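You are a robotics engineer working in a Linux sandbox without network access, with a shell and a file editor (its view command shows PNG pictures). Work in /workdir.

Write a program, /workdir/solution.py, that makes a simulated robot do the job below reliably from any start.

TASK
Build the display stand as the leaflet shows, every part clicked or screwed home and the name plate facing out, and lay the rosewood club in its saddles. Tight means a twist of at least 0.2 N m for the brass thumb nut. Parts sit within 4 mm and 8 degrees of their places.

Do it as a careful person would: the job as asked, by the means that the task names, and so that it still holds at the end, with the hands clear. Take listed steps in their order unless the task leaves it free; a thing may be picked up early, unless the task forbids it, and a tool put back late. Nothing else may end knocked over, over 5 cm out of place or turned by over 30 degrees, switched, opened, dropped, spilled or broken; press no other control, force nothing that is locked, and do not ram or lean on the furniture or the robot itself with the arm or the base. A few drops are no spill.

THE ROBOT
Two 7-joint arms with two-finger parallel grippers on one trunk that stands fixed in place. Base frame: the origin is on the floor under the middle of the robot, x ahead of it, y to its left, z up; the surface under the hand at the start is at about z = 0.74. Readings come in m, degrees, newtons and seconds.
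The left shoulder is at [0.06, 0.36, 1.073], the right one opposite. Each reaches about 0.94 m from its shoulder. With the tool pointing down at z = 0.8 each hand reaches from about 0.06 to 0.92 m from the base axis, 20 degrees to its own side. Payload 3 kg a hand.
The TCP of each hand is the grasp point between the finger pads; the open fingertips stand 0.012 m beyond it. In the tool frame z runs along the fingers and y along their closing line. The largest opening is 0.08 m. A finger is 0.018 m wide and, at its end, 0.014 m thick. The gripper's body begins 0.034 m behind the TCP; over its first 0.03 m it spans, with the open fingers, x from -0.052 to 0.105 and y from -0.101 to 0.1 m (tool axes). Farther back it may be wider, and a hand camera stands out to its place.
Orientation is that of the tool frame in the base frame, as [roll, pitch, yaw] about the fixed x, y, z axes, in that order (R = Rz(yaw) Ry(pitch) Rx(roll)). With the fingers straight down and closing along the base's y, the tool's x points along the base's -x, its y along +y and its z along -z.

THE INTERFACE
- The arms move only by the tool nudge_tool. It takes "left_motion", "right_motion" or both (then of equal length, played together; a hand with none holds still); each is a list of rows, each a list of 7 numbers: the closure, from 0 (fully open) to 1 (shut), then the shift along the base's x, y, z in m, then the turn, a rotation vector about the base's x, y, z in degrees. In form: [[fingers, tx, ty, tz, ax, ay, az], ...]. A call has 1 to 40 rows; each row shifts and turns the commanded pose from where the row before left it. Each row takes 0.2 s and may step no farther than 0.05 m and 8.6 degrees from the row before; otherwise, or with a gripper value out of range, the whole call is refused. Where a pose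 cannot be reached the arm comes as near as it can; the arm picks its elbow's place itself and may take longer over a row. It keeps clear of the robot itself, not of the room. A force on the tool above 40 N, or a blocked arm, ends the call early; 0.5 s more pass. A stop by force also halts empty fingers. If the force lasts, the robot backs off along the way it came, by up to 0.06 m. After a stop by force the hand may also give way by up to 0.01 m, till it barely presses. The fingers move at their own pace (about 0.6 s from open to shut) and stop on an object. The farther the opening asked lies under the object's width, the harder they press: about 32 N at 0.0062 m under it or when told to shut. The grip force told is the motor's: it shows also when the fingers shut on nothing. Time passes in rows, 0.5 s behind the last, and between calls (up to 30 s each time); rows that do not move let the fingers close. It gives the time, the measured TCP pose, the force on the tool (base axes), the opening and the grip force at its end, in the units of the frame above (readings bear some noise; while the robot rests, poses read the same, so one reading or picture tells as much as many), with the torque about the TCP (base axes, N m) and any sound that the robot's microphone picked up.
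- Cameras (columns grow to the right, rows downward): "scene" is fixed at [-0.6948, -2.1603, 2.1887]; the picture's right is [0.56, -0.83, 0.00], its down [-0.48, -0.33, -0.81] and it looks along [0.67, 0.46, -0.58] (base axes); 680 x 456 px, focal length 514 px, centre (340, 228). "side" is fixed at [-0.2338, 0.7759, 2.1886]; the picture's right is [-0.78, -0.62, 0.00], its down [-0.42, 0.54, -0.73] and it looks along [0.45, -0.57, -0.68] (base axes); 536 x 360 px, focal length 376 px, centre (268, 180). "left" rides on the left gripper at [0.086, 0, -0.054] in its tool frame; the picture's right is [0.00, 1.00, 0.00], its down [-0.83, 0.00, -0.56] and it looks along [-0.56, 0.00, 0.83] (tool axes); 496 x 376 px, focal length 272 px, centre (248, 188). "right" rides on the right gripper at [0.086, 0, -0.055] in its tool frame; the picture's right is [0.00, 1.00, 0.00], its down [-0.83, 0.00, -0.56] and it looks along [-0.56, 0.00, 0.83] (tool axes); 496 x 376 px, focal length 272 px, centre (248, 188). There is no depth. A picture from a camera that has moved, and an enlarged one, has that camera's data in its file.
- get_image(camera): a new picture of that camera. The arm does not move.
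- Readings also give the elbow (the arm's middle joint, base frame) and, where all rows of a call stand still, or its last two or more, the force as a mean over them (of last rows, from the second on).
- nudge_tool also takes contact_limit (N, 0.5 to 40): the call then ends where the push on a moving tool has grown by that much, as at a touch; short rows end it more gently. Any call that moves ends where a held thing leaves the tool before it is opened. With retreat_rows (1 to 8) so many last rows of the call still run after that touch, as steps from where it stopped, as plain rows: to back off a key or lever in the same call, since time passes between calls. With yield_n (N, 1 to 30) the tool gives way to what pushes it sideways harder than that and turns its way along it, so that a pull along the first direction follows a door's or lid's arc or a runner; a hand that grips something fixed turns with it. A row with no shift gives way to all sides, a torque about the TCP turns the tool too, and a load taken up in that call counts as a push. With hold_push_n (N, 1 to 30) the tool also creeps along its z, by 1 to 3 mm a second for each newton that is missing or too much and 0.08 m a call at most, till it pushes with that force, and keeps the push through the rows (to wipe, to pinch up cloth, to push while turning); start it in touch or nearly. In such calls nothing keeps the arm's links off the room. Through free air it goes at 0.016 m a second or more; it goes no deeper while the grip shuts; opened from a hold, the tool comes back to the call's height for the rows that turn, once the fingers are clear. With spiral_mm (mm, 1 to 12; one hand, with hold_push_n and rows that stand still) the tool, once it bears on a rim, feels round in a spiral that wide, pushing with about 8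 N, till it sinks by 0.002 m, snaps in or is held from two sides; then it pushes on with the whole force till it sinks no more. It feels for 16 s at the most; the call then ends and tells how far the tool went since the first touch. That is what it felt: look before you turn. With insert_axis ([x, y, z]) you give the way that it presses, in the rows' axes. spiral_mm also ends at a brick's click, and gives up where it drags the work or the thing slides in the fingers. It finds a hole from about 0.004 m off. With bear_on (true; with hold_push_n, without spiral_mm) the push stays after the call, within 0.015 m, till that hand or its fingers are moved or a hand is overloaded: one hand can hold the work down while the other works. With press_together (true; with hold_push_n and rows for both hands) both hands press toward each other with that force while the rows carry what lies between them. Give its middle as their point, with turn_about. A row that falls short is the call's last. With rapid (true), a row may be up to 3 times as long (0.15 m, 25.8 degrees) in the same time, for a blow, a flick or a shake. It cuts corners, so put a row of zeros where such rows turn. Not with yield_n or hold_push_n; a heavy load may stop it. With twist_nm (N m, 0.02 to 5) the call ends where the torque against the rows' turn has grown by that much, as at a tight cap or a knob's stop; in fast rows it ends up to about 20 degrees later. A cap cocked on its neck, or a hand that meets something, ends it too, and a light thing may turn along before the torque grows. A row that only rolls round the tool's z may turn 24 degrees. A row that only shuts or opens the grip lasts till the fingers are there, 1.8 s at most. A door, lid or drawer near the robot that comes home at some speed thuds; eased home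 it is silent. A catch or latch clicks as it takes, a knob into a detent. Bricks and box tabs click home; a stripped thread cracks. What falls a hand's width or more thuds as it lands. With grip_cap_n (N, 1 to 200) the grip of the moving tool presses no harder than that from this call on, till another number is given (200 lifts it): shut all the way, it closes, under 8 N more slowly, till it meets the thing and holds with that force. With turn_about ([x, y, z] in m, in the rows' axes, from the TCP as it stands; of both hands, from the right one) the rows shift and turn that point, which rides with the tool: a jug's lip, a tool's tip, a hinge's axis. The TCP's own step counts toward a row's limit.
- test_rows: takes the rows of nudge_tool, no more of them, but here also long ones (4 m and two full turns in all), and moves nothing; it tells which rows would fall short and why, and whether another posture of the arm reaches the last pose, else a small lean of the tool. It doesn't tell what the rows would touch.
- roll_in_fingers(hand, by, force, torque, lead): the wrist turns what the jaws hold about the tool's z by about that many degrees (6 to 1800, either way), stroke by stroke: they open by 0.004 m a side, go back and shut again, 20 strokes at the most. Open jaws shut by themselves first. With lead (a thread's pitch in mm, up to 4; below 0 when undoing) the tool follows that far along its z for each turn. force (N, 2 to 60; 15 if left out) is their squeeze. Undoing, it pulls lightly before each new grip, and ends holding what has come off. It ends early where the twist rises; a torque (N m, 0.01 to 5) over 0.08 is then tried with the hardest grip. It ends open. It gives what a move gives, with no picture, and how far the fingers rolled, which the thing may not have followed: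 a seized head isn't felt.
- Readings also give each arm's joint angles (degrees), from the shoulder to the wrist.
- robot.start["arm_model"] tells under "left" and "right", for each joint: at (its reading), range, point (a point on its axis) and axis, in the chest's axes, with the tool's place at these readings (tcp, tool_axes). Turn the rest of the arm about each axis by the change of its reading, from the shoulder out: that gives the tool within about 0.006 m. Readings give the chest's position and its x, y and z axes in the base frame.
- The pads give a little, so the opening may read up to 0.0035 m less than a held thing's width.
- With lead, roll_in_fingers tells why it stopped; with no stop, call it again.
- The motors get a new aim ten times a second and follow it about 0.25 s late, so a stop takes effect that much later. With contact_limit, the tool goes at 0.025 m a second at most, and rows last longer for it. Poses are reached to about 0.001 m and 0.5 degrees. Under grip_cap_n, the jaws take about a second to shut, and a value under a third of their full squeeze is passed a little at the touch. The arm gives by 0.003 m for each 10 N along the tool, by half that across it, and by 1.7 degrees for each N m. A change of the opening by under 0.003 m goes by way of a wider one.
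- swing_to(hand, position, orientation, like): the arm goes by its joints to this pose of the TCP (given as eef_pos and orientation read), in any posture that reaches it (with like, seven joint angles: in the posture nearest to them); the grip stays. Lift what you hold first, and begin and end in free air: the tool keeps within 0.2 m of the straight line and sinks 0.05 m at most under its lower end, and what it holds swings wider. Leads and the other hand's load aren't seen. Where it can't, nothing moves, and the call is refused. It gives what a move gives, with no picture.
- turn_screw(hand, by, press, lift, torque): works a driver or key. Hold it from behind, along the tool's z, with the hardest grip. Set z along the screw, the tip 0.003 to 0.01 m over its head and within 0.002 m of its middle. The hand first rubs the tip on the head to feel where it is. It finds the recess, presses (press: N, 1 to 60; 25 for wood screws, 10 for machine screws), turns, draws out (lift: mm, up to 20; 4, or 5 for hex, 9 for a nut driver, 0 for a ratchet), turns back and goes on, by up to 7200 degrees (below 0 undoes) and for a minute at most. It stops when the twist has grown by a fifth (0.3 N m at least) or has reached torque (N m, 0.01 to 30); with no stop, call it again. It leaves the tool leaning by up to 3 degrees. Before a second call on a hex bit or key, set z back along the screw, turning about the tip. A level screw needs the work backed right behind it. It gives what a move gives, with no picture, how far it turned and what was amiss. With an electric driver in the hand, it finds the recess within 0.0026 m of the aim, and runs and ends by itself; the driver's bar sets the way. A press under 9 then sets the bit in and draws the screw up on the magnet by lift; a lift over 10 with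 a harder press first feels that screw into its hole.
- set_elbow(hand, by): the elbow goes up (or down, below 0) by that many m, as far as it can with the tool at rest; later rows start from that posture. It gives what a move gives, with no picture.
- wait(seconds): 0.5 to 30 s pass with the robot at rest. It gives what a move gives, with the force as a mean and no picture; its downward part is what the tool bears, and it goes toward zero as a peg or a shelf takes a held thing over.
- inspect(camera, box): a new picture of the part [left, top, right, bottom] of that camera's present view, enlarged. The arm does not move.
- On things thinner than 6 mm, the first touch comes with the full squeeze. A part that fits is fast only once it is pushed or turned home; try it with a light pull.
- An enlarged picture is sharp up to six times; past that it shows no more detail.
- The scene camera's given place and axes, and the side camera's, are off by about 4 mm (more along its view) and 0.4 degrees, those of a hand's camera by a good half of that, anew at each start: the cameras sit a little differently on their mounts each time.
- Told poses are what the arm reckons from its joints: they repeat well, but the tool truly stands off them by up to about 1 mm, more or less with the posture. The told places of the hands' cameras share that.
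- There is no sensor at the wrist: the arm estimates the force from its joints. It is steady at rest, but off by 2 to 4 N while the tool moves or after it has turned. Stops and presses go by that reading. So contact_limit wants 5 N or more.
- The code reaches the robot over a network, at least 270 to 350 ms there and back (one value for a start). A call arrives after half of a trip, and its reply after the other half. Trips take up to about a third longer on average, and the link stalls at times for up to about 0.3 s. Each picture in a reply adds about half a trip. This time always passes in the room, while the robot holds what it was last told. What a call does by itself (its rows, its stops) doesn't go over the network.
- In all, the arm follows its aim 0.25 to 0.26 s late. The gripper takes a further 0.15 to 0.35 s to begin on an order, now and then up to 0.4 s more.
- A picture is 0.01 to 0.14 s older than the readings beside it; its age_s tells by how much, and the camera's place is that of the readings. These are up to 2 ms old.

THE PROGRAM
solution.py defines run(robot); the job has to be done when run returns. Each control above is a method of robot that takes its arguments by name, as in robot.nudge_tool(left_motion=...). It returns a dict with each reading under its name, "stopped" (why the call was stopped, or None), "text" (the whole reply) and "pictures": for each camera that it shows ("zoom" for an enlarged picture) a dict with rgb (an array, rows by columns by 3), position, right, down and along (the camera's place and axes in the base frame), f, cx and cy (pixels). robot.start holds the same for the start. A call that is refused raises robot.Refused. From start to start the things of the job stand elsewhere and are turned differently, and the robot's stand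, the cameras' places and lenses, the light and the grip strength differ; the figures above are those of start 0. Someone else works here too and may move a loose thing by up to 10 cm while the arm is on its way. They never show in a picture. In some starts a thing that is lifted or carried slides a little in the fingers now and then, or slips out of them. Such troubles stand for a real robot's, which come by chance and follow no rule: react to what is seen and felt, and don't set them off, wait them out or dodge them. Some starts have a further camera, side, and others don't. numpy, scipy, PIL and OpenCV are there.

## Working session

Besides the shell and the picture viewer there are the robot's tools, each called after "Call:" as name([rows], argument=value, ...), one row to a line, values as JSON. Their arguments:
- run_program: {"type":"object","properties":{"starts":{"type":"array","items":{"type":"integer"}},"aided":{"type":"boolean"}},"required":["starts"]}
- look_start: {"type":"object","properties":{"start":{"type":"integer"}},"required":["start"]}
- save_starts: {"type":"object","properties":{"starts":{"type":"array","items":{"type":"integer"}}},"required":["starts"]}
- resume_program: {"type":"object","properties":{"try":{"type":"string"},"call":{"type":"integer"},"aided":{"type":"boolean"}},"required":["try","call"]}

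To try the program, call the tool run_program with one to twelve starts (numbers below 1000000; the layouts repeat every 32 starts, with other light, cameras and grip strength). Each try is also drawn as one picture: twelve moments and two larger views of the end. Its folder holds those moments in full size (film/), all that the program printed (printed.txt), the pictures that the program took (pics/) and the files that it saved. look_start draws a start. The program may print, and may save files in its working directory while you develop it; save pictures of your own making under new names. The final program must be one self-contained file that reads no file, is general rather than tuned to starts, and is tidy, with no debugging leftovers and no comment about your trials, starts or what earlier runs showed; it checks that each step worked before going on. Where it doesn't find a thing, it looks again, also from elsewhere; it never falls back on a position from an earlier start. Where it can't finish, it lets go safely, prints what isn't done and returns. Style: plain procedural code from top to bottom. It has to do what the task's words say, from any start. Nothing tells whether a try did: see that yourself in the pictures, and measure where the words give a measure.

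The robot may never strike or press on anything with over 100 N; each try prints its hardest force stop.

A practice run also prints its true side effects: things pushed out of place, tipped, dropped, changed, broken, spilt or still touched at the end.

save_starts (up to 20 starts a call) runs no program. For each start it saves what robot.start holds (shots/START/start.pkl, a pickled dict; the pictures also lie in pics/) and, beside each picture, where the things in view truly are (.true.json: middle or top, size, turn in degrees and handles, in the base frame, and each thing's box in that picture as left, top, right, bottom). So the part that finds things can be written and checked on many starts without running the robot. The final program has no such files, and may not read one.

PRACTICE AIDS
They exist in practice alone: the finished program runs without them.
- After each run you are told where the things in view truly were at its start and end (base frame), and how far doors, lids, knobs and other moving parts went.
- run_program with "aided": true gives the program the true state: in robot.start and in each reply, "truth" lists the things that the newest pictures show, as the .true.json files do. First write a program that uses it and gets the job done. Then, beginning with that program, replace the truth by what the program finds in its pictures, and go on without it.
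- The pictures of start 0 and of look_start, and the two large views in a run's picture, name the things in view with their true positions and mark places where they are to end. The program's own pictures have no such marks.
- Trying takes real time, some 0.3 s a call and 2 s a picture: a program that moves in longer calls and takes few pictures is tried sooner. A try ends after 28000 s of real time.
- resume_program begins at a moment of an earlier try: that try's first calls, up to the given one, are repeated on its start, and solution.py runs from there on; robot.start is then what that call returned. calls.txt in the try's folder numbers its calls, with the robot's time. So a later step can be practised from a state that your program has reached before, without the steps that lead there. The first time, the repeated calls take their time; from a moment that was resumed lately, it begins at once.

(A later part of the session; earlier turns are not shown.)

Call:
run_program(starts=[170,171,172,173,174,175,176,177,178,179], aided=true)

```text
start 170: the program ran to its end; ended at 1943 s after 797 calls; force stops 0; side effects: none; picture: runs/037_start170/film.png
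truly, at the start (base frame, m): walnut plinth middle [0.719, 0.043, 0.764], turned -95.0 degrees; red leather panel middle [0.683, -0.28, 0.755], turned 0.0 degrees; wooden token middle [0.587, 0.342, 0.755], turned -13.0 degrees; silver washer middle [0.757, -0.469, 0.744], turned 157.0 degrees; name plate middle [0.542, 0.39, 0.764], turned -90.0 degrees; silver washer middle [0.851, -0.457, 0.744], turned -140.0 degrees; rosewood club middle [0.54, 0.037, 0.774], turned -89.0 degrees; slim pillar middle [0.752, 0.569, 0.777], turned 25.0 degrees; brass thumb nut middle [0.694, -0.391, 0.752], turned -57.0 degrees; brass thumb nut middle [0.65, -0.443, 0.748], turned -167.0 degrees; silver concho middle [0.512, -0.454, 0.753], turned 116.0 degrees; stout pillar middle [0.811, 0.538, 0.777], turned -106.0 degrees; small saddle middle [0.896, 0.386, 0.752], turned 168.0 degrees; silver concho middle [0.602, -0.342, 0.757], turned -35.0 degrees; large saddle middle [0.673, 0.358, 0.756], turned -90.0 degrees; pillar tray middle [0.657, 0.39, 0.748], turned -90.0 degrees
truly, at the end (base frame, m): walnut plinth middle [0.738, 0.057, 0.764], turned -98.0 degrees; red leather panel middle [0.749, 0.055, 0.768], turned 82.0 degrees; wooden token middle [0.749, 0.055, 0.775], turned -99.0 degrees; silver washer middle [0.736, -0.029, 0.776], turned -167.0 degrees; name plate middle [0.694, 0.063, 0.772], turned -98.0 degrees; silver washer middle [0.762, 0.139, 0.776], turned -150.0 degrees; rosewood club middle [0.751, 0.077, 0.866], turned -99.0 degrees; slim pillar middle [0.775, 0.228, 0.79], turned 82.0 degrees; brass thumb nut middle [0.762, 0.139, 0.789], turned 122.0 degrees; silver concho middle [0.712, 0.171, 0.768], turned -163.0 degrees; stout pillar middle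 [0.724, -0.118, 0.79], turned -98.0 degrees; small saddle middle [0.775, 0.228, 0.832], turned -99.0 degrees; silver concho middle [0.68, -0.046, 0.768], turned -42.0 degrees; large saddle middle [0.724, -0.118, 0.832], turned -98.0 degrees
truly, parts that move: brown carton back bottom flap turns from 90 (shut) to 0 (open) degrees: 0 at the start, 0 to 0 on the way, 0 at the end; brown carton left bottom flap turns from 90 (shut) to 0 (open) degrees: 0 at the start, 0 to 0 on the way, 0 at the end; brown carton back wall turns from 90 (shut) to 0 (open) degrees: 178 at the start, 178 to 178 on the way, 178 at the end; brown carton left wall turns from 90 (shut) to 0 (open) degrees: 2 at the start, 2 to 2 on the way, 2 at the end
! examine nut [0.7623 0.1383] (array([0.7616, 0.1382, 0.7813]), 1)
! examine plate [0.5426 0.3891] (array([0.5418, 0.3892, 0.744 ]), 1)
! examine plate [0.6932 0.0623] (array([0.6931, 0.062 , 0.7519]), 0)
! examine club [0.5404 0.0373] (array([0.5399, 0.0376, 0.7409]), 0)
! examine club [0.7483 0.0766] (array([0.7499, 0.0776, 0.834 ]), 0)
The stand is built and the club is on it.
! JUDGE []

start 171: the program ran to its end; ended at 2751 s after 1018 calls; force stops 0; side effects: none; picture: runs/037_start171/film.png
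truly, at the start (base frame, m): walnut plinth middle [0.683, 0.131, 0.764], turned -95.0 degrees; red leather panel middle [0.636, -0.175, 0.755], turned -1.0 degrees; wooden token middle [0.422, 0.525, 0.751], turned -162.0 degrees; silver washer middle [0.839, -0.195, 0.744], turned -29.0 degrees; name plate middle [0.493, 0.502, 0.764], turned -90.0 degrees; silver washer middle [0.655, -0.282, 0.748], turned -157.0 degrees; rosewood club middle [0.482, 0.151, 0.774], turned -89.0 degrees; slim pillar middle [0.532, 0.518, 0.781], turned -5.0 degrees; brass thumb nut middle [0.716, -0.379, 0.748], turned 142.0 degrees; brass thumb nut middle [0.484, -0.157, 0.752], turned 137.0 degrees; silver concho middle [0.456, -0.382, 0.753], turned -115.0 degrees; stout pillar middle [0.723, 0.467, 0.782], turned -90.0 degrees; small saddle middle [0.643, 0.62, 0.752], turned -106.0 degrees; silver concho middle [0.584, -0.236, 0.757], turned -104.0 degrees; large saddle middle [0.623, 0.47, 0.756], turned -90.0 degrees; brass tray middle [0.61, -0.217, 0.747], turned -91.0 degrees
truly, at the end (base frame, m): walnut plinth middle [0.7, 0.137, 0.764], turned -98.0 degrees; red leather panel middle [0.713, 0.135, 0.768], turned -98.0 degrees; wooden token middle [0.713, 0.136, 0.775], turned -99.0 degrees; silver washer middle [0.724, 0.219, 0.776], turned 51.0 degrees; name plate middle [0.657, 0.143, 0.772], turned -98.0 degrees; rosewood club middle [0.482, 0.151, 0.774], turned -89.0 degrees; slim pillar middle [0.532, 0.518, 0.781], turned -5.0 degrees; brass thumb nut middle [0.7, 0.051, 0.789], turned -29.0 degrees; brass thumb nut middle [0.724, 0.219, 0.789], turned -64.0 degrees; silver concho middle [0.644, 0.034, 0.768], turned -123.0 degrees; stout pillar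 middle [0.723, 0.467, 0.782], turned -90.0 degrees; small saddle middle [0.643, 0.62, 0.752], turned -106.0 degrees; silver concho middle [0.517, -0.257, 0.758], turned -65.0 degrees; large saddle middle [0.623, 0.47, 0.756], turned -90.0 degrees; pillar tray middle [0.608, 0.502, 0.748], turned -90.0 degrees
! examine nut [0.7245 0.2196] (array([0.7241, 0.2188, 0.7818]), 1)
! examine plate [0.4931 0.5018] (array([0.4933, 0.5017, 0.7439]), 0)
! examine plate [0.6569 0.145 ] (array([0.6565, 0.1432, 0.7518]), 0)
! examine concho [ 0.5847 -0.2351] None
! examine concho [ 0.518 -0.26 ] None
! examine concho [0.714 0.136] None
! examine concho [0.676 0.15 ] None
! examine concho [0.522 0.52 ] None
! examine concho [0.67 0.11] None
! examine concho [0.748 0.158] None
! examine concho [0.416 0.55 ] None
! examine concho [ 0.586 -0.256] None
! examine concho [0.702 0.624] None
! examine concho [0.508 0.482] None
! examine concho [ 0.496 -0.294] None
! examine concho [ 1.176 -0.12 ] None
! examine concho [0.506 0.714] None
! examine concho [ 0.516 -0.22 ] None
! examine concho [0.764 0.376] None
! examine concho [0.718 0.746] None
! examine concho [0.678 0.19 ] None
! examine concho [0.434 0.496] None
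! examine concho [ 1.116 -0.086] None
! examine concho [0.82  0.754] None
! examine concho [ 0.4754 -0.2039] None
! examine concho [ 0.4824 -0.2686] None
! examine concho [ 0.7537 -0.29  ] None
! examine concho [ 0.518 -0.26 ] None
! examine concho [0.714 0.136] None
! examine concho [0.676 0.15 ] None
! examine concho [0.522 0.52 ] None
! examine concho [0.67 0.11] None
! examine concho [0.414 0.55 ] None
! examine concho [0.748 0.158] None
! examine concho [ 1.18 -0.45] None
! examine concho [ 1.126 -0.46 ] None
! examine concho [0.436 0.496] None
! examine concho [0.712 0.624] None
! examine concho [ 0.586 -0.256] None
! examine concho [ 0.454 -0.4  ] None
! examine concho [0.512 0.48 ] None
! examine concho [ 1.18  -0.408] None
! examine concho [ 1.142 -0.422] None
! examine concho [0.648 0.032] None
! examine concho [ 0.496 -0.294] None
! examine concho [0.674 0.19 ] None
! examine concho [ 1.178 -0.368] None
! examine concho [ 0.4756 -0.2057] None
! examine concho [ 0.4823 -0.2688] None
! examine concho [ 1.1436 -0.0185] None
! examine concho [ 0.754  -0.2904] None
Not done: concho, slim pillar, stout pillar, small saddle, large saddle, club
! JUDGE ['washer off [-169.5    0.4   -0.4] tilt 0 spin 0', 'concho off [219.8   0.9   0.4] tilt 0 spin 0', 'slim pillar off [-178.9 -231.4   -8. ] tilt 0 spin -87.0', 'stout pillar off [-505.   -35.2   -7. ] tilt 0 spin 8.0', 'small saddle off [-295.4 -135.7  -79.2] tilt 0 spin -8.0', 'large saddle off [-494.  -134.6  -75.2] tilt 0 spin 8.0', 'club off [  39.2 -226.   -91.1] tilt 0 spin 9.0']

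start 172: the program ran to its end; ended at 3287 s after 1020 calls; force stops 3, the hardest at 46 N; side effects: stand head pillar on the floor; picture: runs/037_start172/film.png
truly, at the start (base frame, m): walnut plinth middle [0.71, -0.005, 0.764], turned -89.0 degrees; red leather panel middle [0.683, -0.33, 0.755], turned 0.0 degrees; wooden token middle [0.67, 0.507, 0.751], turned -35.0 degrees; silver washer middle [0.646, -0.511, 0.744], turned -71.0 degrees; name plate middle [0.543, 0.352, 0.764], turned -90.0 degrees; silver washer middle [0.798, -0.506, 0.744], turned -65.0 degrees; rosewood club middle [0.543, -0.014, 0.774], turned -88.0 degrees; slim pillar middle [0.843, 0.501, 0.777], turned 55.0 degrees; brass thumb nut middle [0.548, -0.506, 0.748], turned 129.0 degrees; brass thumb nut middle [0.857, -0.301, 0.748], turned -153.0 degrees; silver concho middle [0.487, -0.504, 0.753], turned -169.0 degrees; stout pillar middle [0.773, 0.317, 0.782], turned -90.0 degrees; small saddle middle [0.683, 0.402, 0.756], turned -90.0 degrees; silver concho middle [0.731, -0.423, 0.757], turned -4.0 degrees; large saddle middle [0.673, 0.32, 0.756], turned -90.0 degrees; pillar tray middle [0.658, 0.352, 0.748], turned -90.0 degrees
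truly, at the end (base frame, m): walnut plinth middle [0.71, -0.005, 0.764], turned -89.0 degrees; red leather panel middle [0.723, -0.006, 0.768], turned 91.0 degrees; wooden token middle [0.723, -0.006, 0.775], turned -90.0 degrees; name plate middle [0.667, -0.006, 0.772], turned -89.0 degrees; rosewood club middle [0.543, -0.014, 0.774], turned -88.0 degrees; slim pillar middle [0.719, 0.17, 0.79], turned 91.0 degrees; brass thumb nut middle [0.724, -0.09, 0.789], turned -17.0 degrees; brass thumb nut middle [0.721, 0.08, 0.789], turned 119.0 degrees; silver concho middle [0.67, -0.116, 0.768], turned -153.0 degrees; stout pillar middle [0.36, 0.599, 0.037], turned -90.0 degrees; small saddle middle [0.683, 0.402, 0.756], turned -90.0 degrees; silver concho middle [0.667, 0.104, 0.768], turned 87.0 degrees; large saddle middle [0.673, 0.32, 0.756], turned -90.0 degrees
lar [ 0.776 -0.37 ] None
! examine stout pillar [ 0.692 -0.368] None
! examine stout pillar [0.812 0.348] None
! examine stout pillar [ 0.732 -0.368] None
! examine stout pillar [ 0.72  -0.294] None
! examine stout pillar [ 0.68  -0.294] None
! examine stout pillar [ 0.764 -0.294] None
! examine stout pillar [ 0.724 -0.46 ] None
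! examine stout pillar [0.692 0.528] None
! examine stout pillar [ 1.204 -0.502] None
! examine stout pillar [0.802 0.534] None
! examine stout pillar [ 0.652 -0.366] None
! examine stout pillar [ 0.968 -0.25 ] None
! examine stout pillar [ 0.762 -0.086] None
! examine stout pillar [0.8605 0.5906] None
! examine stout pillar [ 0.6437 -0.0483] None
! examine stout pillar [0.8241 0.5873] None
! examine stout pillar [0.6476 0.4499] None
! examine stout pillar [0.4773 0.5924] None
! examine stout pillar [0.5652 0.5919] None
! examine stout pillar [0.6556 0.4328] None
! examine stout pillar [0.6949 0.2637] None
! examine stout pillar [0.844 0.536] None
! examine stout pillar [0.778 0.352] None
! examine stout pillar [ 0.684 -0.038] None
! examine stout pillar [ 0.648 -0.604] None
! examine stout pillar [0.682 0.002] None
! examine stout pillar [ 0.69  -0.368] None
! examine stout pillar [ 0.518 -0.504] None
! examine stout pillar [ 0.776 -0.368] None
! examine stout pillar [ 0.732 -0.368] None
! examine stout pillar [ 0.718 -0.294] None
! examine stout pillar [ 0.472 -0.594] None
! examine stout pillar [0.884 0.532] None
! examine stout pillar [ 0.678 -0.292] None
! examine stout pillar [ 0.838 -0.488] None
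! examine stout pillar [ 0.766 -0.294] None
! examine stout pillar [0.722 0.146] None
! examine stout pillar [ 1.186 -0.496] None
! examine stout pillar [ 0.65  -0.366] None
! examine stout pillar [ 0.722 -0.5  ] None
! examine stout pillar [ 0.614 -0.582] None
! examine stout pillar [ 0.6434 -0.0493] None
! examine stout pillar [0.8601 0.5901] None
! examine stout pillar [0.8208 0.5854] None
! examine stout pillar [0.6359 0.2601] None
! examine stout pillar [0.4769 0.5924] None
! examine stout pillar [0.5663 0.5922] None
! examine stout pillar [0.5068 0.5918] None
! examine stout pillar [0.6579 0.4331] None
Not done: stout pillar, small saddle, large saddle, club
! JUDGE ['washer unseen', 'washer unseen', 'stout pillar off [-785.  -351.4 -752. ] tilt 0 spin -1.0', 'small saddle off [-232.4  -31.9  -75.2] tilt 0 spin -1.0', 'large saddle off [-500.6  -43.3  -75.2] tilt 0 spin -1.0', 'club off [  28.8 -175.3  -91.1] tilt 0 spin 1.0']

start 173: the program ran to its end; ended at 2408 s after 955 calls; force stops 0; side effects: none; picture: runs/037_start173/film.png
truly, at the start (base frame, m): walnut plinth middle [0.813, 0.146, 0.764], turned -91.0 degrees; red leather panel middle [0.786, -0.178, 0.755], turned 0.0 degrees; wooden token middle [0.875, 0.637, 0.751], turned -156.0 degrees; silver washer middle [0.687, -0.384, 0.744], turned -53.0 degrees; name plate middle [0.643, 0.502, 0.764], turned -90.0 degrees; silver washer middle [0.763, -0.342, 0.744], turned 70.0 degrees; rosewood club middle [0.658, 0.14, 0.774], turned -90.0 degrees; slim pillar middle [0.694, 0.479, 0.781], turned 95.0 degrees; brass thumb nut middle [0.579, -0.127, 0.748], turned 69.0 degrees; brass thumb nut middle [0.618, -0.191, 0.752], turned -48.0 degrees; silver concho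 middle [0.571, 0.003, 0.753], turned 33.0 degrees; stout pillar middle [0.934, 0.218, 0.777], turned -16.0 degrees; small saddle middle [0.639, 0.629, 0.752], turned -87.0 degrees; silver concho middle [0.562, -0.241, 0.753], turned -176.0 degrees; large saddle middle [0.773, 0.47, 0.756], turned -90.0 degrees; brass tray middle [0.761, -0.22, 0.747], turned -90.0 degrees
truly, at the end (base frame, m): walnut plinth middle [0.796, 0.14, 0.764], turned -93.0 degrees; red leather panel middle [0.808, 0.14, 0.768], turned -94.0 degrees; wooden token middle [0.808, 0.139, 0.775], turned -96.0 degrees; silver washer middle [0.813, 0.224, 0.776], turned -1.0 degrees; name plate middle [0.752, 0.143, 0.772], turned -93.0 degrees; silver washer middle [0.803, 0.055, 0.776], turned 109.0 degrees; rosewood club middle [0.804, 0.163, 0.866], turned -92.0 degrees; slim pillar middle [0.817, 0.314, 0.79], turned 86.0 degrees; brass thumb nut middle [0.803, 0.055, 0.789], turned -40.0 degrees; brass thumb nut middle [0.812, 0.224, 0.789], turned -36.0 degrees; silver concho middle [0.748, 0.033, 0.768], turned 89.0 degrees; stout pillar middle [0.798, -0.035, 0.79], turned 86.0 degrees; small saddle middle [0.817, 0.314, 0.832], turned -93.0 degrees; silver concho middle [0.76, 0.252, 0.768], turned -149.0 degrees; large saddle middle [0.798, -0.035, 0.832], turned -94.0 degrees
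! examine washer [0.5917 0.0823] None
! examine washer [0.6002 0.149 ] (array([0.6001, 0.1488, 0.7393]), 1)
! examine nut [0.8022 0.0543] (array([0.8024, 0.0539, 0.7813]), 1)
! examine plate [0.6422 0.5012] (array([0.6429, 0.5004, 0.7433]), 0)
! examine plate [0.7511 0.1423] (array([0.7505, 0.1418, 0.7511]), 1)
! examine club [0.6561 0.1395] (array([0.6559, 0.1409, 0.7414]), 0)
! examine club [0.8046 0.1626] (array([0.8105, 0.1606, 0.8266]), 2)
! examine club [0.8049 0.1624] (array([0.804 , 0.1629, 0.8312]), 2)
The stand is built and the club is on it.
! JUDGE []

start 174: the program ran to its end; ended at 1976 s after 810 calls; force stops 0; side effects: none; picture: runs/037_start174/film.png
truly, at the start (base frame, m): walnut plinth middle [0.604, 0.031, 0.764], turned -91.0 degrees; red leather panel middle [0.583, -0.28, 0.755], turned 0.0 degrees; wooden token middle [0.375, 0.44, 0.751], turned 134.0 degrees; silver washer middle [0.371, -0.279, 0.744], turned -80.0 degrees; name plate middle [0.443, 0.402, 0.764], turned -90.0 degrees; silver washer middle [0.714, -0.451, 0.744], turned 14.0 degrees; rosewood club middle [0.438, 0.038, 0.774], turned -90.0 degrees; slim pillar middle [0.499, 0.523, 0.777], turned -66.0 degrees; brass thumb nut middle [0.531, -0.483, 0.748], turned 169.0 degrees; brass thumb nut middle [0.757, -0.236, 0.748], turned 173.0 degrees; stout pillar middle [0.62, 0.576, 0.777], turned -134.0 degrees; small saddle middle [0.728, 0.209, 0.752], turned 107.0 degrees; silver concho middle [0.622, -0.39, 0.757], turned 158.0 degrees; large saddle middle [0.573, 0.37, 0.756], turned -90.0 degrees; leaflet middle [0.878, 0.04, 0.873], turned -90.0 degrees; brass tray middle [0.558, -0.322, 0.747], turned -90.0 degrees
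truly, at the end (base frame, m): walnut plinth middle [0.603, 0.031, 0.764], turned -92.0 degrees; red leather panel middle [0.616, 0.031, 0.768], turned 88.0 degrees; wooden token middle [0.616, 0.03, 0.775], turned -90.0 degrees; name plate middle [0.559, 0.032, 0.772], turned -92.0 degrees; silver washer middle [0.613, -0.054, 0.776], turned 41.0 degrees; rosewood club middle [0.614, 0.052, 0.866], turned -92.0 degrees; slim pillar middle [0.621, 0.206, 0.79], turned -91.0 degrees; brass thumb nut middle [0.613, -0.054, 0.789], turned 41.0 degrees; silver concho middle [0.558, -0.078, 0.768], turned -1.0 degrees; stout pillar middle [0.61, -0.144, 0.79], turned 89.0 degrees; large saddle middle [0.61, -0.144, 0.832], turned -92.0 degrees; pillar tray middle [0.558, 0.402, 0.748], turned -90.0 degrees; brass tray middle [0.558, -0.322, 0.747], turned -90.0 degrees
! examine plate [0.444  0.4017] (array([0.4435, 0.4018, 0.7441]), 1)
! examine plate [0.5591 0.0321] (array([0.559 , 0.0322, 0.7512]), 0)
! examine concho [ 0.6218 -0.3907] None
! examine concho [ 0.682 -0.356] (array([ 0.6857, -0.3608,  0.767 ]), 145)
! examine club [0.4384 0.0388] (array([0.4382, 0.0386, 0.7411]), 0)
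! examine club [0.6127 0.0532] (array([0.6139, 0.0528, 0.8342]), 0)
The stand is built and the club is on it.
! JUDGE ['nut off [169.6   1.    0. ] tilt 0 spin 0']

start 175: the program ran to its end; ended at 1546 s after 655 calls; force stops 0; side effects: none; picture: runs/037_start175/film.png
truly, at the start (base frame, m): walnut plinth middle [0.601, 0.133, 0.764], turned -87.0 degrees; red leather panel middle [0.583, -0.18, 0.755], turned 0.0 degrees; wooden token middle [0.612, 0.677, 0.751], turned -27.0 degrees; silver washer middle [0.813, -0.144, 0.744], turned 71.0 degrees; name plate middle [0.443, 0.502, 0.764], turned -90.0 degrees; silver washer middle [0.751, -0.284, 0.744], turned 138.0 degrees; rosewood club middle [0.458, 0.14, 0.774], turned -90.0 degrees; slim pillar middle [0.478, 0.575, 0.781], turned -88.0 degrees; brass thumb nut middle [0.715, -0.056, 0.748], turned 33.0 degrees; brass thumb nut middle [0.372, -0.246, 0.748], turned 137.0 degrees; silver concho middle [0.352, -0.147, 0.753], turned 45.0 degrees; stout pillar middle [0.673, 0.467, 0.782], turned -90.0 degrees; small saddle middle [0.718, 0.649, 0.752], turned -127.0 degrees; silver concho middle [0.368, -0.049, 0.753], turned 129.0 degrees; large saddle middle [0.573, 0.47, 0.756], turned -90.0 degrees; brass tray middle [0.558, -0.222, 0.747], turned -90.0 degrees
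truly, at the end (base frame, m): walnut plinth middle [0.599, 0.132, 0.764], turned -87.0 degrees; red leather panel middle [0.612, 0.133, 0.768], turned 93.0 degrees; silver washer middle [0.607, 0.218, 0.776], turned 88.0 degrees; name plate middle [0.555, 0.13, 0.772], turned -87.0 degrees; silver washer middle [0.616, 0.048, 0.776], turned 174.0 degrees; rosewood club middle [0.608, 0.155, 0.866], turned -88.0 degrees; slim pillar middle [0.603, 0.308, 0.79], turned -87.0 degrees; brass thumb nut middle [0.615, 0.048, 0.789], turned -121.0 degrees; brass thumb nut middle [0.607, 0.218, 0.789], turned 110.0 degrees; silver concho middle [0.563, 0.02, 0.768], turned 18.0 degrees; stout pillar middle [0.62, -0.042, 0.79], turned -87.0 degrees; small saddle middle [0.603, 0.308, 0.832], turned -87.0 degrees; silver concho middle [0.552, 0.24, 0.768], turned 147.0 degrees; large saddle middle [0.62, -0.042, 0.832], turned -87.0 degrees; pillar tray middle [0.558, 0.502, 0.748], turned -90.0 degrees
truly, parts that move: brown carton back bottom flap turns from 90 (shut) to 0 (open) degrees: 0 at the start, 0 to 0 on the way, 0 at the end
! examine plate [0.4425 0.5018] (array([0.4425, 0.5016, 0.7429]), 0)
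! examine plate [0.5556 0.1303] (array([0.5553, 0.1297, 0.7508]), 1)
! examine club [0.4566 0.1409] (array([0.4572, 0.1409, 0.7408]), 0)
! examine club [0.6059 0.1551] (array([0.6081, 0.1561, 0.831 ]), 1)
The stand is built and the club is on it.
! JUDGE []

start 176: the program ran to its end; ended at 1629 s after 657 calls; force stops 0; side effects: none; picture: runs/037_start176/film.png
truly, at the start (base frame, m): walnut plinth middle [0.662, 0.154, 0.764], turned -85.0 degrees; red leather panel middle [0.633, -0.18, 0.755], turned 0.0 degrees; silver washer middle [0.708, -0.248, 0.748], turned -46.0 degrees; name plate middle [0.493, 0.502, 0.764], turned -90.0 degrees; silver washer middle [0.839, -0.158, 0.744], turned -150.0 degrees; rosewood club middle [0.487, 0.144, 0.774], turned -87.0 degrees; slim pillar middle [0.546, 0.453, 0.781], turned -170.0 degrees; brass thumb nut middle [0.415, -0.191, 0.748], turned -151.0 degrees; brass thumb nut middle [0.602, -0.354, 0.748], turned -142.0 degrees; stout pillar middle [0.907, 0.541, 0.777], turned 131.0 degrees; small saddle middle [0.6, 0.678, 0.752], turned -115.0 degrees; silver concho middle [0.416, -0.271, 0.753], turned 113.0 degrees; large saddle middle [0.623, 0.47, 0.756], turned -90.0 degrees; brass tray middle [0.608, -0.222, 0.747], turned -90.0 degrees; pillar tray middle [0.608, 0.502, 0.748], turned -90.0 degrees; leaflet middle [0.913, 0.131, 0.873], turned -82.0 degrees
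truly, at the end (base frame, m): walnut plinth middle [0.66, 0.154, 0.764], turned -85.0 degrees; red leather panel middle [0.672, 0.154, 0.768], turned -85.0 degrees; silver washer middle [0.68, 0.07, 0.776], turned -53.0 degrees; name plate middle [0.616, 0.149, 0.772], turned -85.0 degrees; silver washer middle [0.664, 0.239, 0.776], turned 169.0 degrees; rosewood club middle [0.666, 0.177, 0.866], turned -85.0 degrees; slim pillar middle [0.656, 0.329, 0.79], turned 95.0 degrees; brass thumb nut middle [0.664, 0.239, 0.789], turned 169.0 degrees; silver concho middle [0.628, 0.04, 0.768], turned -97.0 degrees; stout pillar middle [0.688, -0.02, 0.79], turned -85.0 degrees; small saddle middle [0.656, 0.329, 0.832], turned -85.0 degrees; silver concho middle [0.608, 0.259, 0.768], turned -138.0 degrees; large saddle middle [0.688, -0.02, 0.832], turned -85.0 degrees; pillar tray middle [0.608, 0.502, 0.748], turned -90.0 degrees
! examine plate [0.4918 0.5018] (array([0.4918, 0.5013, 0.7432]), 1)
! examine plate [0.6161 0.1501] (array([0.6155, 0.1496, 0.7508]), 1)
! examine club [0.4853 0.1444] (array([0.4843, 0.1451, 0.741 ]), 0)
! examine club [0.665  0.1768] (array([0.6638, 0.1765, 0.832 ]), 1)
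The stand is built and the club is on it.
! JUDGE []

start 177: the program ran to its end; ended at 2582 s after 956 calls; force stops 7, the hardest at 40 N; side effects: none; picture: runs/037_start177/film.png
truly, at the start (base frame, m): walnut plinth middle [0.668, 0.043, 0.764], turned -84.0 degrees; red leather panel middle [0.633, -0.28, 0.755], turned 0.0 degrees; wooden token middle [0.423, 0.42, 0.751], turned 93.0 degrees; silver washer middle [0.482, -0.253, 0.748], turned 164.0 degrees; name plate middle [0.493, 0.402, 0.764], turned -90.0 degrees; silver washer middle [0.864, -0.296, 0.744], turned -21.0 degrees; rosewood club middle [0.496, 0.047, 0.774], turned -89.0 degrees; slim pillar middle [0.544, 0.356, 0.781], turned -83.0 degrees; silver concho middle [0.789, -0.463, 0.753], turned 8.0 degrees; stout pillar middle [0.876, 0.328, 0.777], turned -9.0 degrees; small saddle middle [0.7, 0.536, 0.752], turned -53.0 degrees; large saddle middle [0.623, 0.37, 0.756], turned -90.0 degrees; brass tray middle [0.608, -0.322, 0.747], turned -90.0 degrees; pillar tray middle [0.608, 0.402, 0.748], turned -90.0 degrees
truly, at the end (base frame, m): walnut plinth middle [0.668, 0.043, 0.764], turned -84.0 degrees; red leather panel middle [0.68, 0.044, 0.768], turned 95.0 degrees; wooden token middle [0.68, 0.044, 0.775], turned -85.0 degrees; name plate middle [0.624, 0.038, 0.772], turned -84.0 degrees; rosewood club middle [0.676, 0.066, 0.866], turned -85.0 degrees; slim pillar middle [0.662, 0.218, 0.79], turned -84.0 degrees; brass thumb nut middle [0.671, 0.128, 0.789], turned 119.0 degrees; silver concho middle [0.615, 0.148, 0.768], turned 104.0 degrees; stout pillar middle [0.697, -0.13, 0.79], turned 96.0 degrees; small saddle middle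 [0.662, 0.218, 0.832], turned -85.0 degrees; silver concho middle [0.637, -0.071, 0.768], turned -67.0 degrees; large saddle middle [0.697, -0.13, 0.832], turned 96.0 degrees; pillar tray middle [0.608, 0.402, 0.748], turned -90.0 degrees
truly, parts that move: brown carton back bottom flap turns from 90 (shut) to 0 (open) degrees: 0 at the start, 0 to 0 on the way, 0 at the end; brown carton left bottom flap turns from 90 (shut) to 0 (open) degrees: 0 at the start, 0 to 0 on the way, 0 at the end
! SLIPPED washer 108 [ 0.5744 -0.1822  0.7772] 0.0
! examine washer [ 0.5745 -0.1822] None
! examine washer [ 0.4865 -0.2934] (array([ 0.4876, -0.2932,  0.7522]), 179)
! examine washer [ 0.5006 -0.2857] (array([ 0.4897, -0.2916,  0.752 ]), 179)
! examine washer [ 0.5046 -0.2917] (array([ 0.4908, -0.2914,  0.752 ]), 179)
! examine washer [ 0.5057 -0.2914] (array([ 0.491 , -0.2914,  0.7521]), 179)
! examine washer [ 0.506  -0.2914] (array([ 0.493 , -0.2915,  0.752 ]), 179)
! examine washer [ 0.5079 -0.2915] (array([ 0.4945, -0.2913,  0.7523]), 179)
! examine washer [ 0.5094 -0.2913] (array([ 0.5017, -0.2913,  0.7518]), 180)
! examine washer [ 0.5147 -0.2838] (array([ 0.5027, -0.2904,  0.7518]), 179)
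! examine washer [ 0.5156 -0.2979] (array([ 0.504 , -0.2903,  0.752 ]), 179)
! examine plate [0.4934 0.402 ] (array([0.4928, 0.4021, 0.7443]), 1)
! examine plate [0.6245 0.0393] (array([0.6244, 0.0384, 0.752 ]), 0)
! SLIPPED slim pillar 783 [0.5439 0.3565 0.8468] 0.0
! examine slim pillar [0.5436 0.3556] (array([0.5433, 0.3566, 0.7436]), 0)
! examine club [0.4953 0.0471] (array([0.496 , 0.047 , 0.7412]), 0)
! examine club [0.674  0.0663] (array([0.6765, 0.0668, 0.8338]), 1)
The stand is built and the club is on it.
! JUDGE []

start 178: the program ran to its end; ended at 1744 s after 701 calls; force stops 0; side effects: none; picture: runs/037_start178/film.png
truly, at the start (base frame, m): walnut plinth middle [0.621, 0.1, 0.764], turned -92.0 degrees; red leather panel middle [0.583, -0.23, 0.755], turned 0.0 degrees; wooden token middle [0.546, 0.621, 0.751], turned -58.0 degrees; silver washer middle [0.565, -0.413, 0.744], turned -175.0 degrees; name plate middle [0.443, 0.452, 0.764], turned -90.0 degrees; silver washer middle [0.759, -0.317, 0.744], turned 174.0 degrees; rosewood club middle [0.441, 0.086, 0.774], turned -90.0 degrees; slim pillar middle [0.673, 0.497, 0.782], turned -90.0 degrees; brass thumb nut middle [0.509, -0.42, 0.748], turned -30.0 degrees; brass thumb nut middle [0.369, -0.323, 0.748], turned 131.0 degrees; silver concho middle [0.432, -0.42, 0.753], turned -137.0 degrees; stout pillar middle [0.673, 0.417, 0.782], turned -90.0 degrees; small saddle middle [0.827, 0.548, 0.752], turned -5.0 degrees; silver concho middle [0.726, -0.428, 0.753], turned 36.0 degrees; large saddle middle [0.645, 0.608, 0.752], turned -57.0 degrees; brass tray middle [0.558, -0.272, 0.747], turned -90.0 degrees
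truly, at the end (base frame, m): walnut plinth middle [0.62, 0.1, 0.764], turned -92.0 degrees; red leather panel middle [0.632, 0.1, 0.768], turned 88.0 degrees; wooden token middle [0.633, 0.1, 0.775], turned -87.0 degrees; silver washer middle [0.63, 0.015, 0.776], turned -154.0 degrees; name plate middle [0.576, 0.101, 0.772], turned -92.0 degrees; silver washer middle [0.635, 0.185, 0.776], turned -140.0 degrees; rosewood club middle [0.631, 0.124, 0.866], turned -92.0 degrees; slim pillar middle [0.637, 0.275, 0.79], turned -92.0 degrees; brass thumb nut middle [0.635, 0.185, 0.789], turned 70.0 degrees; silver concho middle [0.581, 0.212, 0.768], turned 147.0 degrees; small saddle middle [0.637, 0.275, 0.832], turned -91.0 degrees; silver concho middle [0.575, -0.008, 0.768], turned 33.0 degrees; large saddle middle [0.627, -0.075, 0.832], turned -91.0 degrees; pillar tray middle [0.558, 0.452, 0.748], turned -90.0 degrees
! examine plate [0.4426 0.4514] (array([0.4431, 0.4518, 0.7435]), 0)
! examine plate [0.5763 0.1018] (array([0.5763, 0.1012, 0.7514]), 1)
! SLIPPED stout pillar 518 [0.7579 0.2463 0.8339] 0.0
! examine stout pillar [0.7587 0.2453] (array([0.769 , 0.2819, 0.7592]), 90)
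! examine stout pillar [0.4218 0.6331] (array([0.4535, 0.6132, 0.7595]), 90)
! examine club [0.4404 0.0867] (array([0.4405, 0.0869, 0.7414]), 0)
! examine club [0.6287 0.1229] (array([0.63  , 0.1247, 0.8316]), 1)
The stand is built and the club is on it.
! JUDGE ['token off [-0.5  1.   0. ] tilt 0 spin 5.0']

start 179: the program ran to its end; ended at 1573 s after 649 calls; force stops 0; side effects: none; picture: runs/037_start179/film.png
truly, at the start (base frame, m): walnut plinth middle [0.65, -0.006, 0.764], turned -91.0 degrees; red leather panel middle [0.633, -0.33, 0.755], turned 0.0 degrees; wooden token middle [0.769, 0.181, 0.751], turned 56.0 degrees; silver washer middle [0.876, -0.286, 0.744], turned -66.0 degrees; name plate middle [0.485, 0.348, 0.764], turned -91.0 degrees; silver washer middle [0.53, -0.539, 0.744], turned 118.0 degrees; rosewood club middle [0.508, -0.01, 0.774], turned -90.0 degrees; slim pillar middle [0.511, 0.495, 0.777], turned -91.0 degrees; brass thumb nut middle [0.626, -0.51, 0.748], turned 78.0 degrees; brass thumb nut middle [0.429, -0.341, 0.748], turned -112.0 degrees; silver concho middle [0.427, -0.096, 0.753], turned 59.0 degrees; stout pillar middle [0.532, 0.356, 0.781], turned 74.0 degrees; small saddle middle [0.741, 0.518, 0.752], turned -88.0 degrees; silver concho middle [0.807, -0.487, 0.753], turned 57.0 degrees; large saddle middle [0.615, 0.313, 0.756], turned -91.0 degrees; pillar tray middle [0.6, 0.345, 0.748], turned -91.0 degrees
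truly, at the end (base frame, m): walnut plinth middle [0.65, -0.006, 0.764], turned -91.0 degrees; red leather panel middle [0.662, -0.006, 0.768], turned 89.0 degrees; wooden token middle [0.662, -0.007, 0.775], turned -93.0 degrees; name plate middle [0.606, -0.006, 0.772], turned -91.0 degrees; silver washer middle [0.661, -0.091, 0.776], turned 160.0 degrees; rosewood club middle [0.661, 0.015, 0.866], turned -92.0 degrees; slim pillar middle [0.666, 0.168, 0.79], turned -91.0 degrees; stout pillar middle [0.658, -0.182, 0.79], turned 89.0 degrees; small saddle middle [0.666, 0.168, 0.832], turned -91.0 degrees; silver concho middle [0.606, -0.115, 0.768], turned 71.0 degrees; large saddle middle [0.658, -0.182, 0.832], turned -92.0 degrees; brass tray middle [0.608, -0.372, 0.747], turned -90.0 degrees; pillar tray middle [0.6, 0.345, 0.748], turned -91.0 degrees
truly, parts that move: brown carton back bottom flap turns from 90 (shut) to 0 (open) degrees: 0 at the start, 0 to 0 on the way, 0 at the end; brown carton back wall turns from 90 (shut) to 0 (open) degrees: 178 at the start, 178 to 178 on the way, 178 at the end; brown carton left bottom flap turns from 90 (shut) to 0 (open) degrees: 0 at the start, 0 to 0 on the way, 0 at the end; brown carton left wall turns from 90 (shut) to 0 (open) degrees: 2 at the start, 2 to 2 on the way, 2 at the end
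! examine plate [0.4857 0.3477] (array([0.485 , 0.3476, 0.7442]), 1)
! examine plate [ 0.6061 -0.0051] (array([ 0.6061, -0.0062,  0.7517]), 0)
! examine club [ 0.5076 -0.0097] (array([ 0.5074, -0.0092,  0.7411]), 0)
! examine club [0.6588 0.0156] (array([0.6601, 0.0158, 0.8331]), 1)
The stand is built and the club is on it.
! JUDGE ['washer off [169.8   0.5  -0.4] tilt 0 spin 0', 'nut off [170.8  -0.5   0. ] tilt 0 spin 0', 'concho off [219.8  -0.1   0.4] tilt 0 spin 0', 'club off [1.6 2.4 0.9] tilt 0 spin -1.0']
```

```bash
cd /workdir; grep -n -A22 "STEP concho (-110" runs/037_start171/log.txt | cut -c1-200; echo; grep -n -A60 "STEP stout" runs/037_start172/log.txt | cut -c1-250; echo;  grep -n -A32 "STEP stout" runs/037_start178/log.txt | cut -c1-220
```

```text
310:STEP concho (-110, -42, -10) 2176.8 21:51:58
311-   snapshot 827 
312-    again plinth [-0.1487 -0.0995 -0.8271] (0.63, 0.73)
313-    again leaflet [ 0.6591 -0.8045  0.397 ] (0.82, 1.11)
314-    again brass tray [-0.0746  0.128  -0.8338] (0.63, 0.91)
315-    again pillar tray [ 0.4584 -1.8614 -1.8128] (0.66, 0.71)
316-    again club [ 0.1551 -0.1829  0.1844] (0.84, 1.03)
317-      recognise concho v233 share 0.36 rating 18.28 moved [0. 0. 0.] [-0.  0. -0.]
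318-! examine concho [ 0.518 -0.26 ] None
319-      recognise concho v236 share 0.23 rating -12.61 moved [0. 0. 0.] [ 0.  0. -0.]
320-! examine concho [0.714 0.136] None
321-      recognise concho v239 share 0.25 rating -7.83 moved [ 0. -0.  0.] [-0.  0.  0.]
322-! examine concho [0.676 0.15 ] None
323-      recognise concho v242 share 0.31 rating 1.40 moved [0. 0. 0.] [ 0.  0. -0.]
324-! examine concho [0.522 0.52 ] None
325-      recognise concho v245 share 0.26 rating -10.42 moved [0. 0. 0.] [0. 0. 0.]
326-! examine concho [0.67 0.11] None
327-      recognise concho v248 share 0.16 rating -44.39 moved [0. 0. 0.] [0. 0. 0.]
328-! examine concho [0.414 0.55 ] None
329-      recognise concho v251 share 0.16 rating -29.34 moved [0. 0. 0.] [ 0. -0. -0.]
330-! examine concho [0.748 0.158] None
331-! examine concho [ 1.18 -0.45] None
332-! examine concho [ 1.126 -0.46 ] None

242:STEP stout pillar (175, 12, -11.5) 1250.9 21:37:15
243-   snapshot 507 
244-  plan left table 0.52 [0.7732 0.3175 0.7443] [-0.  0.  0.] [ 0.494  -0.16    0.7403] [-90.  -0.   0.] 0
245-      look stout pillar v100 share 0.79 rating 0.79 moved [-0.7  0.2  0.1] [-0.  -0.  -0.1]
246-      look stout pillar v101 share 0.73 rating 0.73 moved [-0.  -0.1  0.1] [-0.  -0.  -0.1]
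247-    carry 63 heights [105, 117, 117, 101, 113, 113, 113, 113, 97, 115, 116, 117, 118, 119, 103, 95]
248-! SLIPPED stout pillar 518 [ 0.492  -0.1599  0.8353] 0.0187
249-        truth stout pillar [0.36, 0.6, 0.972] yaw -90.0 tilt 0
250-      recognise stout pillar v104 share 0.18 rating -36.24 moved [ 0. -0. -0.] [ 0. -0.  0.]
251-! examine stout pillar [ 0.4919 -0.1601] None
252-    #529 1331.3 38:43 nudge l  [419.8 539.8 969.6] F [-0.3 -0.8 -1.2] gap 80.1 | heard: thud, thud
253-        truth stout pillar [0.36, 0.599, 0.037] yaw -90.0 tilt 0
254-    again plinth [ 0.1698 -0.1058 -0.9043] (0.64, 0.7)
255-    again leaflet [-0.3463 -0.1794  0.0903] (0.82, 1.08)
256-    again brass tray [ 0.553  -0.0894 -0.0327] (0.63, 0.82)
257-    again pillar tray [-0.1432 -0.3553 -1.8508] (0.74, 0.72)
258-    again club [ 0.1978 -0.0561  0.4288] (0.84, 1.04)
259-      recognise stout pillar v125 share 0.13 rating -75.58 moved [-0.  0.  0.] [-0.  0.  0.]
260-! examine stout pillar [0.842 0.536] None
261-      recognise stout pillar v128 share 0.24 rating -21.97 moved [ 0. -0.  0.] [0. 0. 0.]
262-! examine stout pillar [0.772 0.354] None
263-      recognise stout pillar v131 share 0.36 rating 41.66 moved [ 0. -0. -0.] [ 0.  0. -0.]
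264-! examine stout pillar [ 0.684 -0.034] None
265-      recognise stout pillar v134 share 0.24 rating -23.41 moved [-0.  0. -0.] [-0. -0.  0.]
266-! examine stout pillar [ 0.516 -0.502] None
267-      recognise stout pillar v137 share 0.15 rating -62.94 moved [-0.  0.  0.] [ 0.  0. -0.]
268-! examine stout pillar [0.882 0.532] None
269-      recognise stout pillar v140 share 0.27 rating -9.84 moved [0. 0. 0.] [ 0. -0.  0.]
270-! examine stout pillar [0.682 0.006] None
271-      recognise stout pillar v143 share 0.23 rating -20.84 moved [0. 0. 0.] [-0.  0.  0.]
272-! examine stout pillar [ 0.776 -0.37 ] None
273-      recognise stout pillar v146 share 0.24 rating -21.05 moved [0. 0. 0.] [-0.  0.  0.]
274-! examine stout pillar [ 0.692 -0.368] None
275-      recognise stout pillar v149 share 0.32 rating 9.49 moved [-0. -0. -0.] [-0.  0.  0.]
276-! examine stout pillar [0.812 0.348] None
277-      recognise stout pillar v152 share 0.23 rating -28.86 moved [0. 0. 0.] [ 0. -0.  0.]
278-! examine stout pillar [ 0.732 -0.368] None
279-      recognise stout pillar v155 share 0.28 rating -9.19 moved [0. 0. 0.] [ 0.  0. -0.]
280-! examine stout pillar [ 0.72  -0.294] None
281-      recognise stout pillar v158 share 0.27 rating -17.18 moved [ 0.  0. -0.] [-0. -0.  0.]
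282-! examine stout pillar [ 0.68  -0.294] None
283-      recognise stout pillar v161 share 0.27 rating -14.33 moved [ 0. -0.  0.] [-0.  0.  0.]
284-! examine stout pillar [ 0.764 -0.294] None
285-      recognise stout pillar v164 share 0.15 rating -62.93 moved [-0. -0.  0.] [-0. -0.  0.]
286-! examine stout pillar [ 0.724 -0.46 ] None
287-      recognise stout pillar v167 share 0.20 rating -44.05 moved [ 0.  0. -0.] [ 0. -0.  0.]
288-! examine stout pillar [0.692 0.528] None
289-! examine stout pillar [ 1.204 -0.502] None
290-      recognise stout pillar v170 share 0.14 rating -60.60 moved [ 0. -0. -0.] [ 0. -0.  0.]
291-! examine stout pillar [0.802 0.534] None
292-      recognise stout pillar v173 share 0.24 rating -24.60 moved [0. 0. 0.] [-0.  0.  0.]
293-! examine stout pillar [ 0.652 -0.366] None
294-      recognise stout pillar v175 share 0.30 rating -0.03 moved [ 0. -0.  0.] [-0.  0. -0.]
295-! examine stout pillar [ 0.968 -0.25 ] None
296-      recognise stout pillar v178 share 0.27 rating -11.40 moved [0. 0. 0.] [ 0. -0.  0.]
297-! examine stout pillar [ 0.762 -0.086] None
298-    #695 2032.7 52:08 nudge l  [813.4 571.6 863.6] F [ 0.4 -0.5  0.9] gap 80.1 | stopped in row 11 (left hand): the force on the tool passed its limit at 40 N (the readings are from after the stop)
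299-      recognise stout pillar v181 share 0.21 rating -21.91 moved [ 0.  0. -0.] [ 0. -0. -0.]
300-! examine stout pillar [0.8605 0.5906] None
301-      recognise stout pillar v184 share 0.26 rating -27.82 moved [0. 0. 0.] [ 0. -0.  0.]
302-! examine stout pillar [ 0.6437 -0.0483] None

239:STEP stout pillar (175, 12, -11.5) 1249.6 21:36:37
240-   snapshot 508 
241-  plan left seat 0.0 [0.6726 0.4159 0.7442] [-90.  -0.   0.] [ 0.626  -0.0753  0.7527] [-92.  -0.  -0.] 0
242-      look stout pillar v97 share 0.76 rating 0.76 moved [ 0.8 -0.8  0.4] [ 0.  -0.   0.3]
243-      look stout pillar v98 share 0.69 rating 0.69 moved [-0.2  0.1  0.3] [ 0.   0.  -0.2]
244-    carry 50 heights [104, 104, 101, 94, 94, 94, 94, 103, 113, 121, 142, 142, 113]
245-    #518 1272.4 36:57 nudge l  [757.9 246.3 833.9] F [ 0.8 -0.7  0.2] gap 0.0 | stopped in row 21 (left hand): the held thing left the tool
246-    short [ 0.1324  0.3207 -0.0193] [ 0.1714  0.5783 -1.2205] [ 0.8 -0.7  0.2]
247-! SLIPPED stout pillar 518 [0.7579 0.2463 0.8339] 0.0
248-        truth stout pillar [0.737, 0.301, 0.76] yaw -121.0 tilt 90
249-      recognise stout pillar v101 share 0.61 rating 210.90 moved [0. 0. 0.] [-0. -0.  0.]
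250-! examine stout pillar [0.7587 0.2453] (array([0.769 , 0.2819, 0.7592]), 90)
251-   snapshot 524 
252-  plan left other hand 0.0 [0.769  0.2819 0.7592] [-31.  -0.  -0.] [0.3894 0.0181 1.032 ] [-222.  -19.   80.] 77
253-      look stout pillar v102 share 0.56 rating 0.56 moved [0.6 0.5 0.4] [-0.3 -0.2  0.3]
254-      look stout pillar v103 share 0.59 rating 0.59 moved [-0.3  0.3 -0.1] [-0.   0.   0.1]
255-      held stout pillar v104 share 0.67 rating 0.67 moved [ 0.1 -0.3  0.1] [0.  0.1 0.1]
256-    carry 75 heights [68, 65, 61, 62, 80, 77, 69, 85, 106, 107, 107, 113, 113, 119, 130, 170, 210, 250, 290]
257-    #538 1329.7 38:04 nudge l  [607.1  85.8 852.2] F [ 2.  -2.4 -4.4] gap 31.5 | left hand out of reach, approached as far as the arm can: row 4 (row 4: joint 6 at its end (1 is at the shoulder); short by 0.003 m and
258-    short [ 0.185   0.0865 -0.1885] [-39.2854  -9.0256 -81.4657] [ 2.  -2.4 -4.4]
259-    carry 69 heights [112, 113, 113, 113, 102, 93, 84, 84, 80, 71, 62, 61, 66, 67, 67, 60, 59, 58]
260-    short [-0.003  -0.0022  0.0001] [-0.0059  0.0496 -0.1511] [ 0.8 -0.1 -1.2]
261-      held stout pillar v105 share 0.53 rating 0.53 moved [-0.2 -0.5 -0.3] [-0.1  0.1  0. ]
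262-    #544 1352.8 38:31 nudge l contac=6 [419.6 634.2 760.6] F [ 0.2 -0.2  2. ] gap 31.5 | stopped in row 7 (left hand): TOUCH
263-        truth stout pillar [0.421, 0.633, 0.76] yaw -121.0 tilt 90
264-      recognise stout pillar v108 share 0.63 rating 216.12 moved [0. 0. 0.] [-0. -0. -0.]
265-! examine stout pillar [0.4218 0.6331] (array([0.4535, 0.6132, 0.7595]), 90)
266-   snapshot 552 
267-  plan left table 2.42 [0.4535 0.6132 0.7595] [149. -50.   0.] [0.506  0.143  0.7402] [-45.  40.  -0.] 0
268-      look stout pillar v109 share 0.69 rating 0.69 moved [-0.6  0.8  0.1] [-0.4  0.   0.4]
269-      look stout pillar v110 share 0.68 rating 0.68 moved [0.3 0.2 0.2] [-0.2 -0.  -0. ]
270-    carry 81 heights [56, 59, 69, 73, 79, 71, 76, 80, 83, 87, 98, 101, 103, 99, 100, 102, 102, 103, 103, 102, 102]
271-      held stout pillar v111 share 0.81 rating 0.81 moved [ 0.4  0.7 -0.1] [0.4 0.1 0. ]
```

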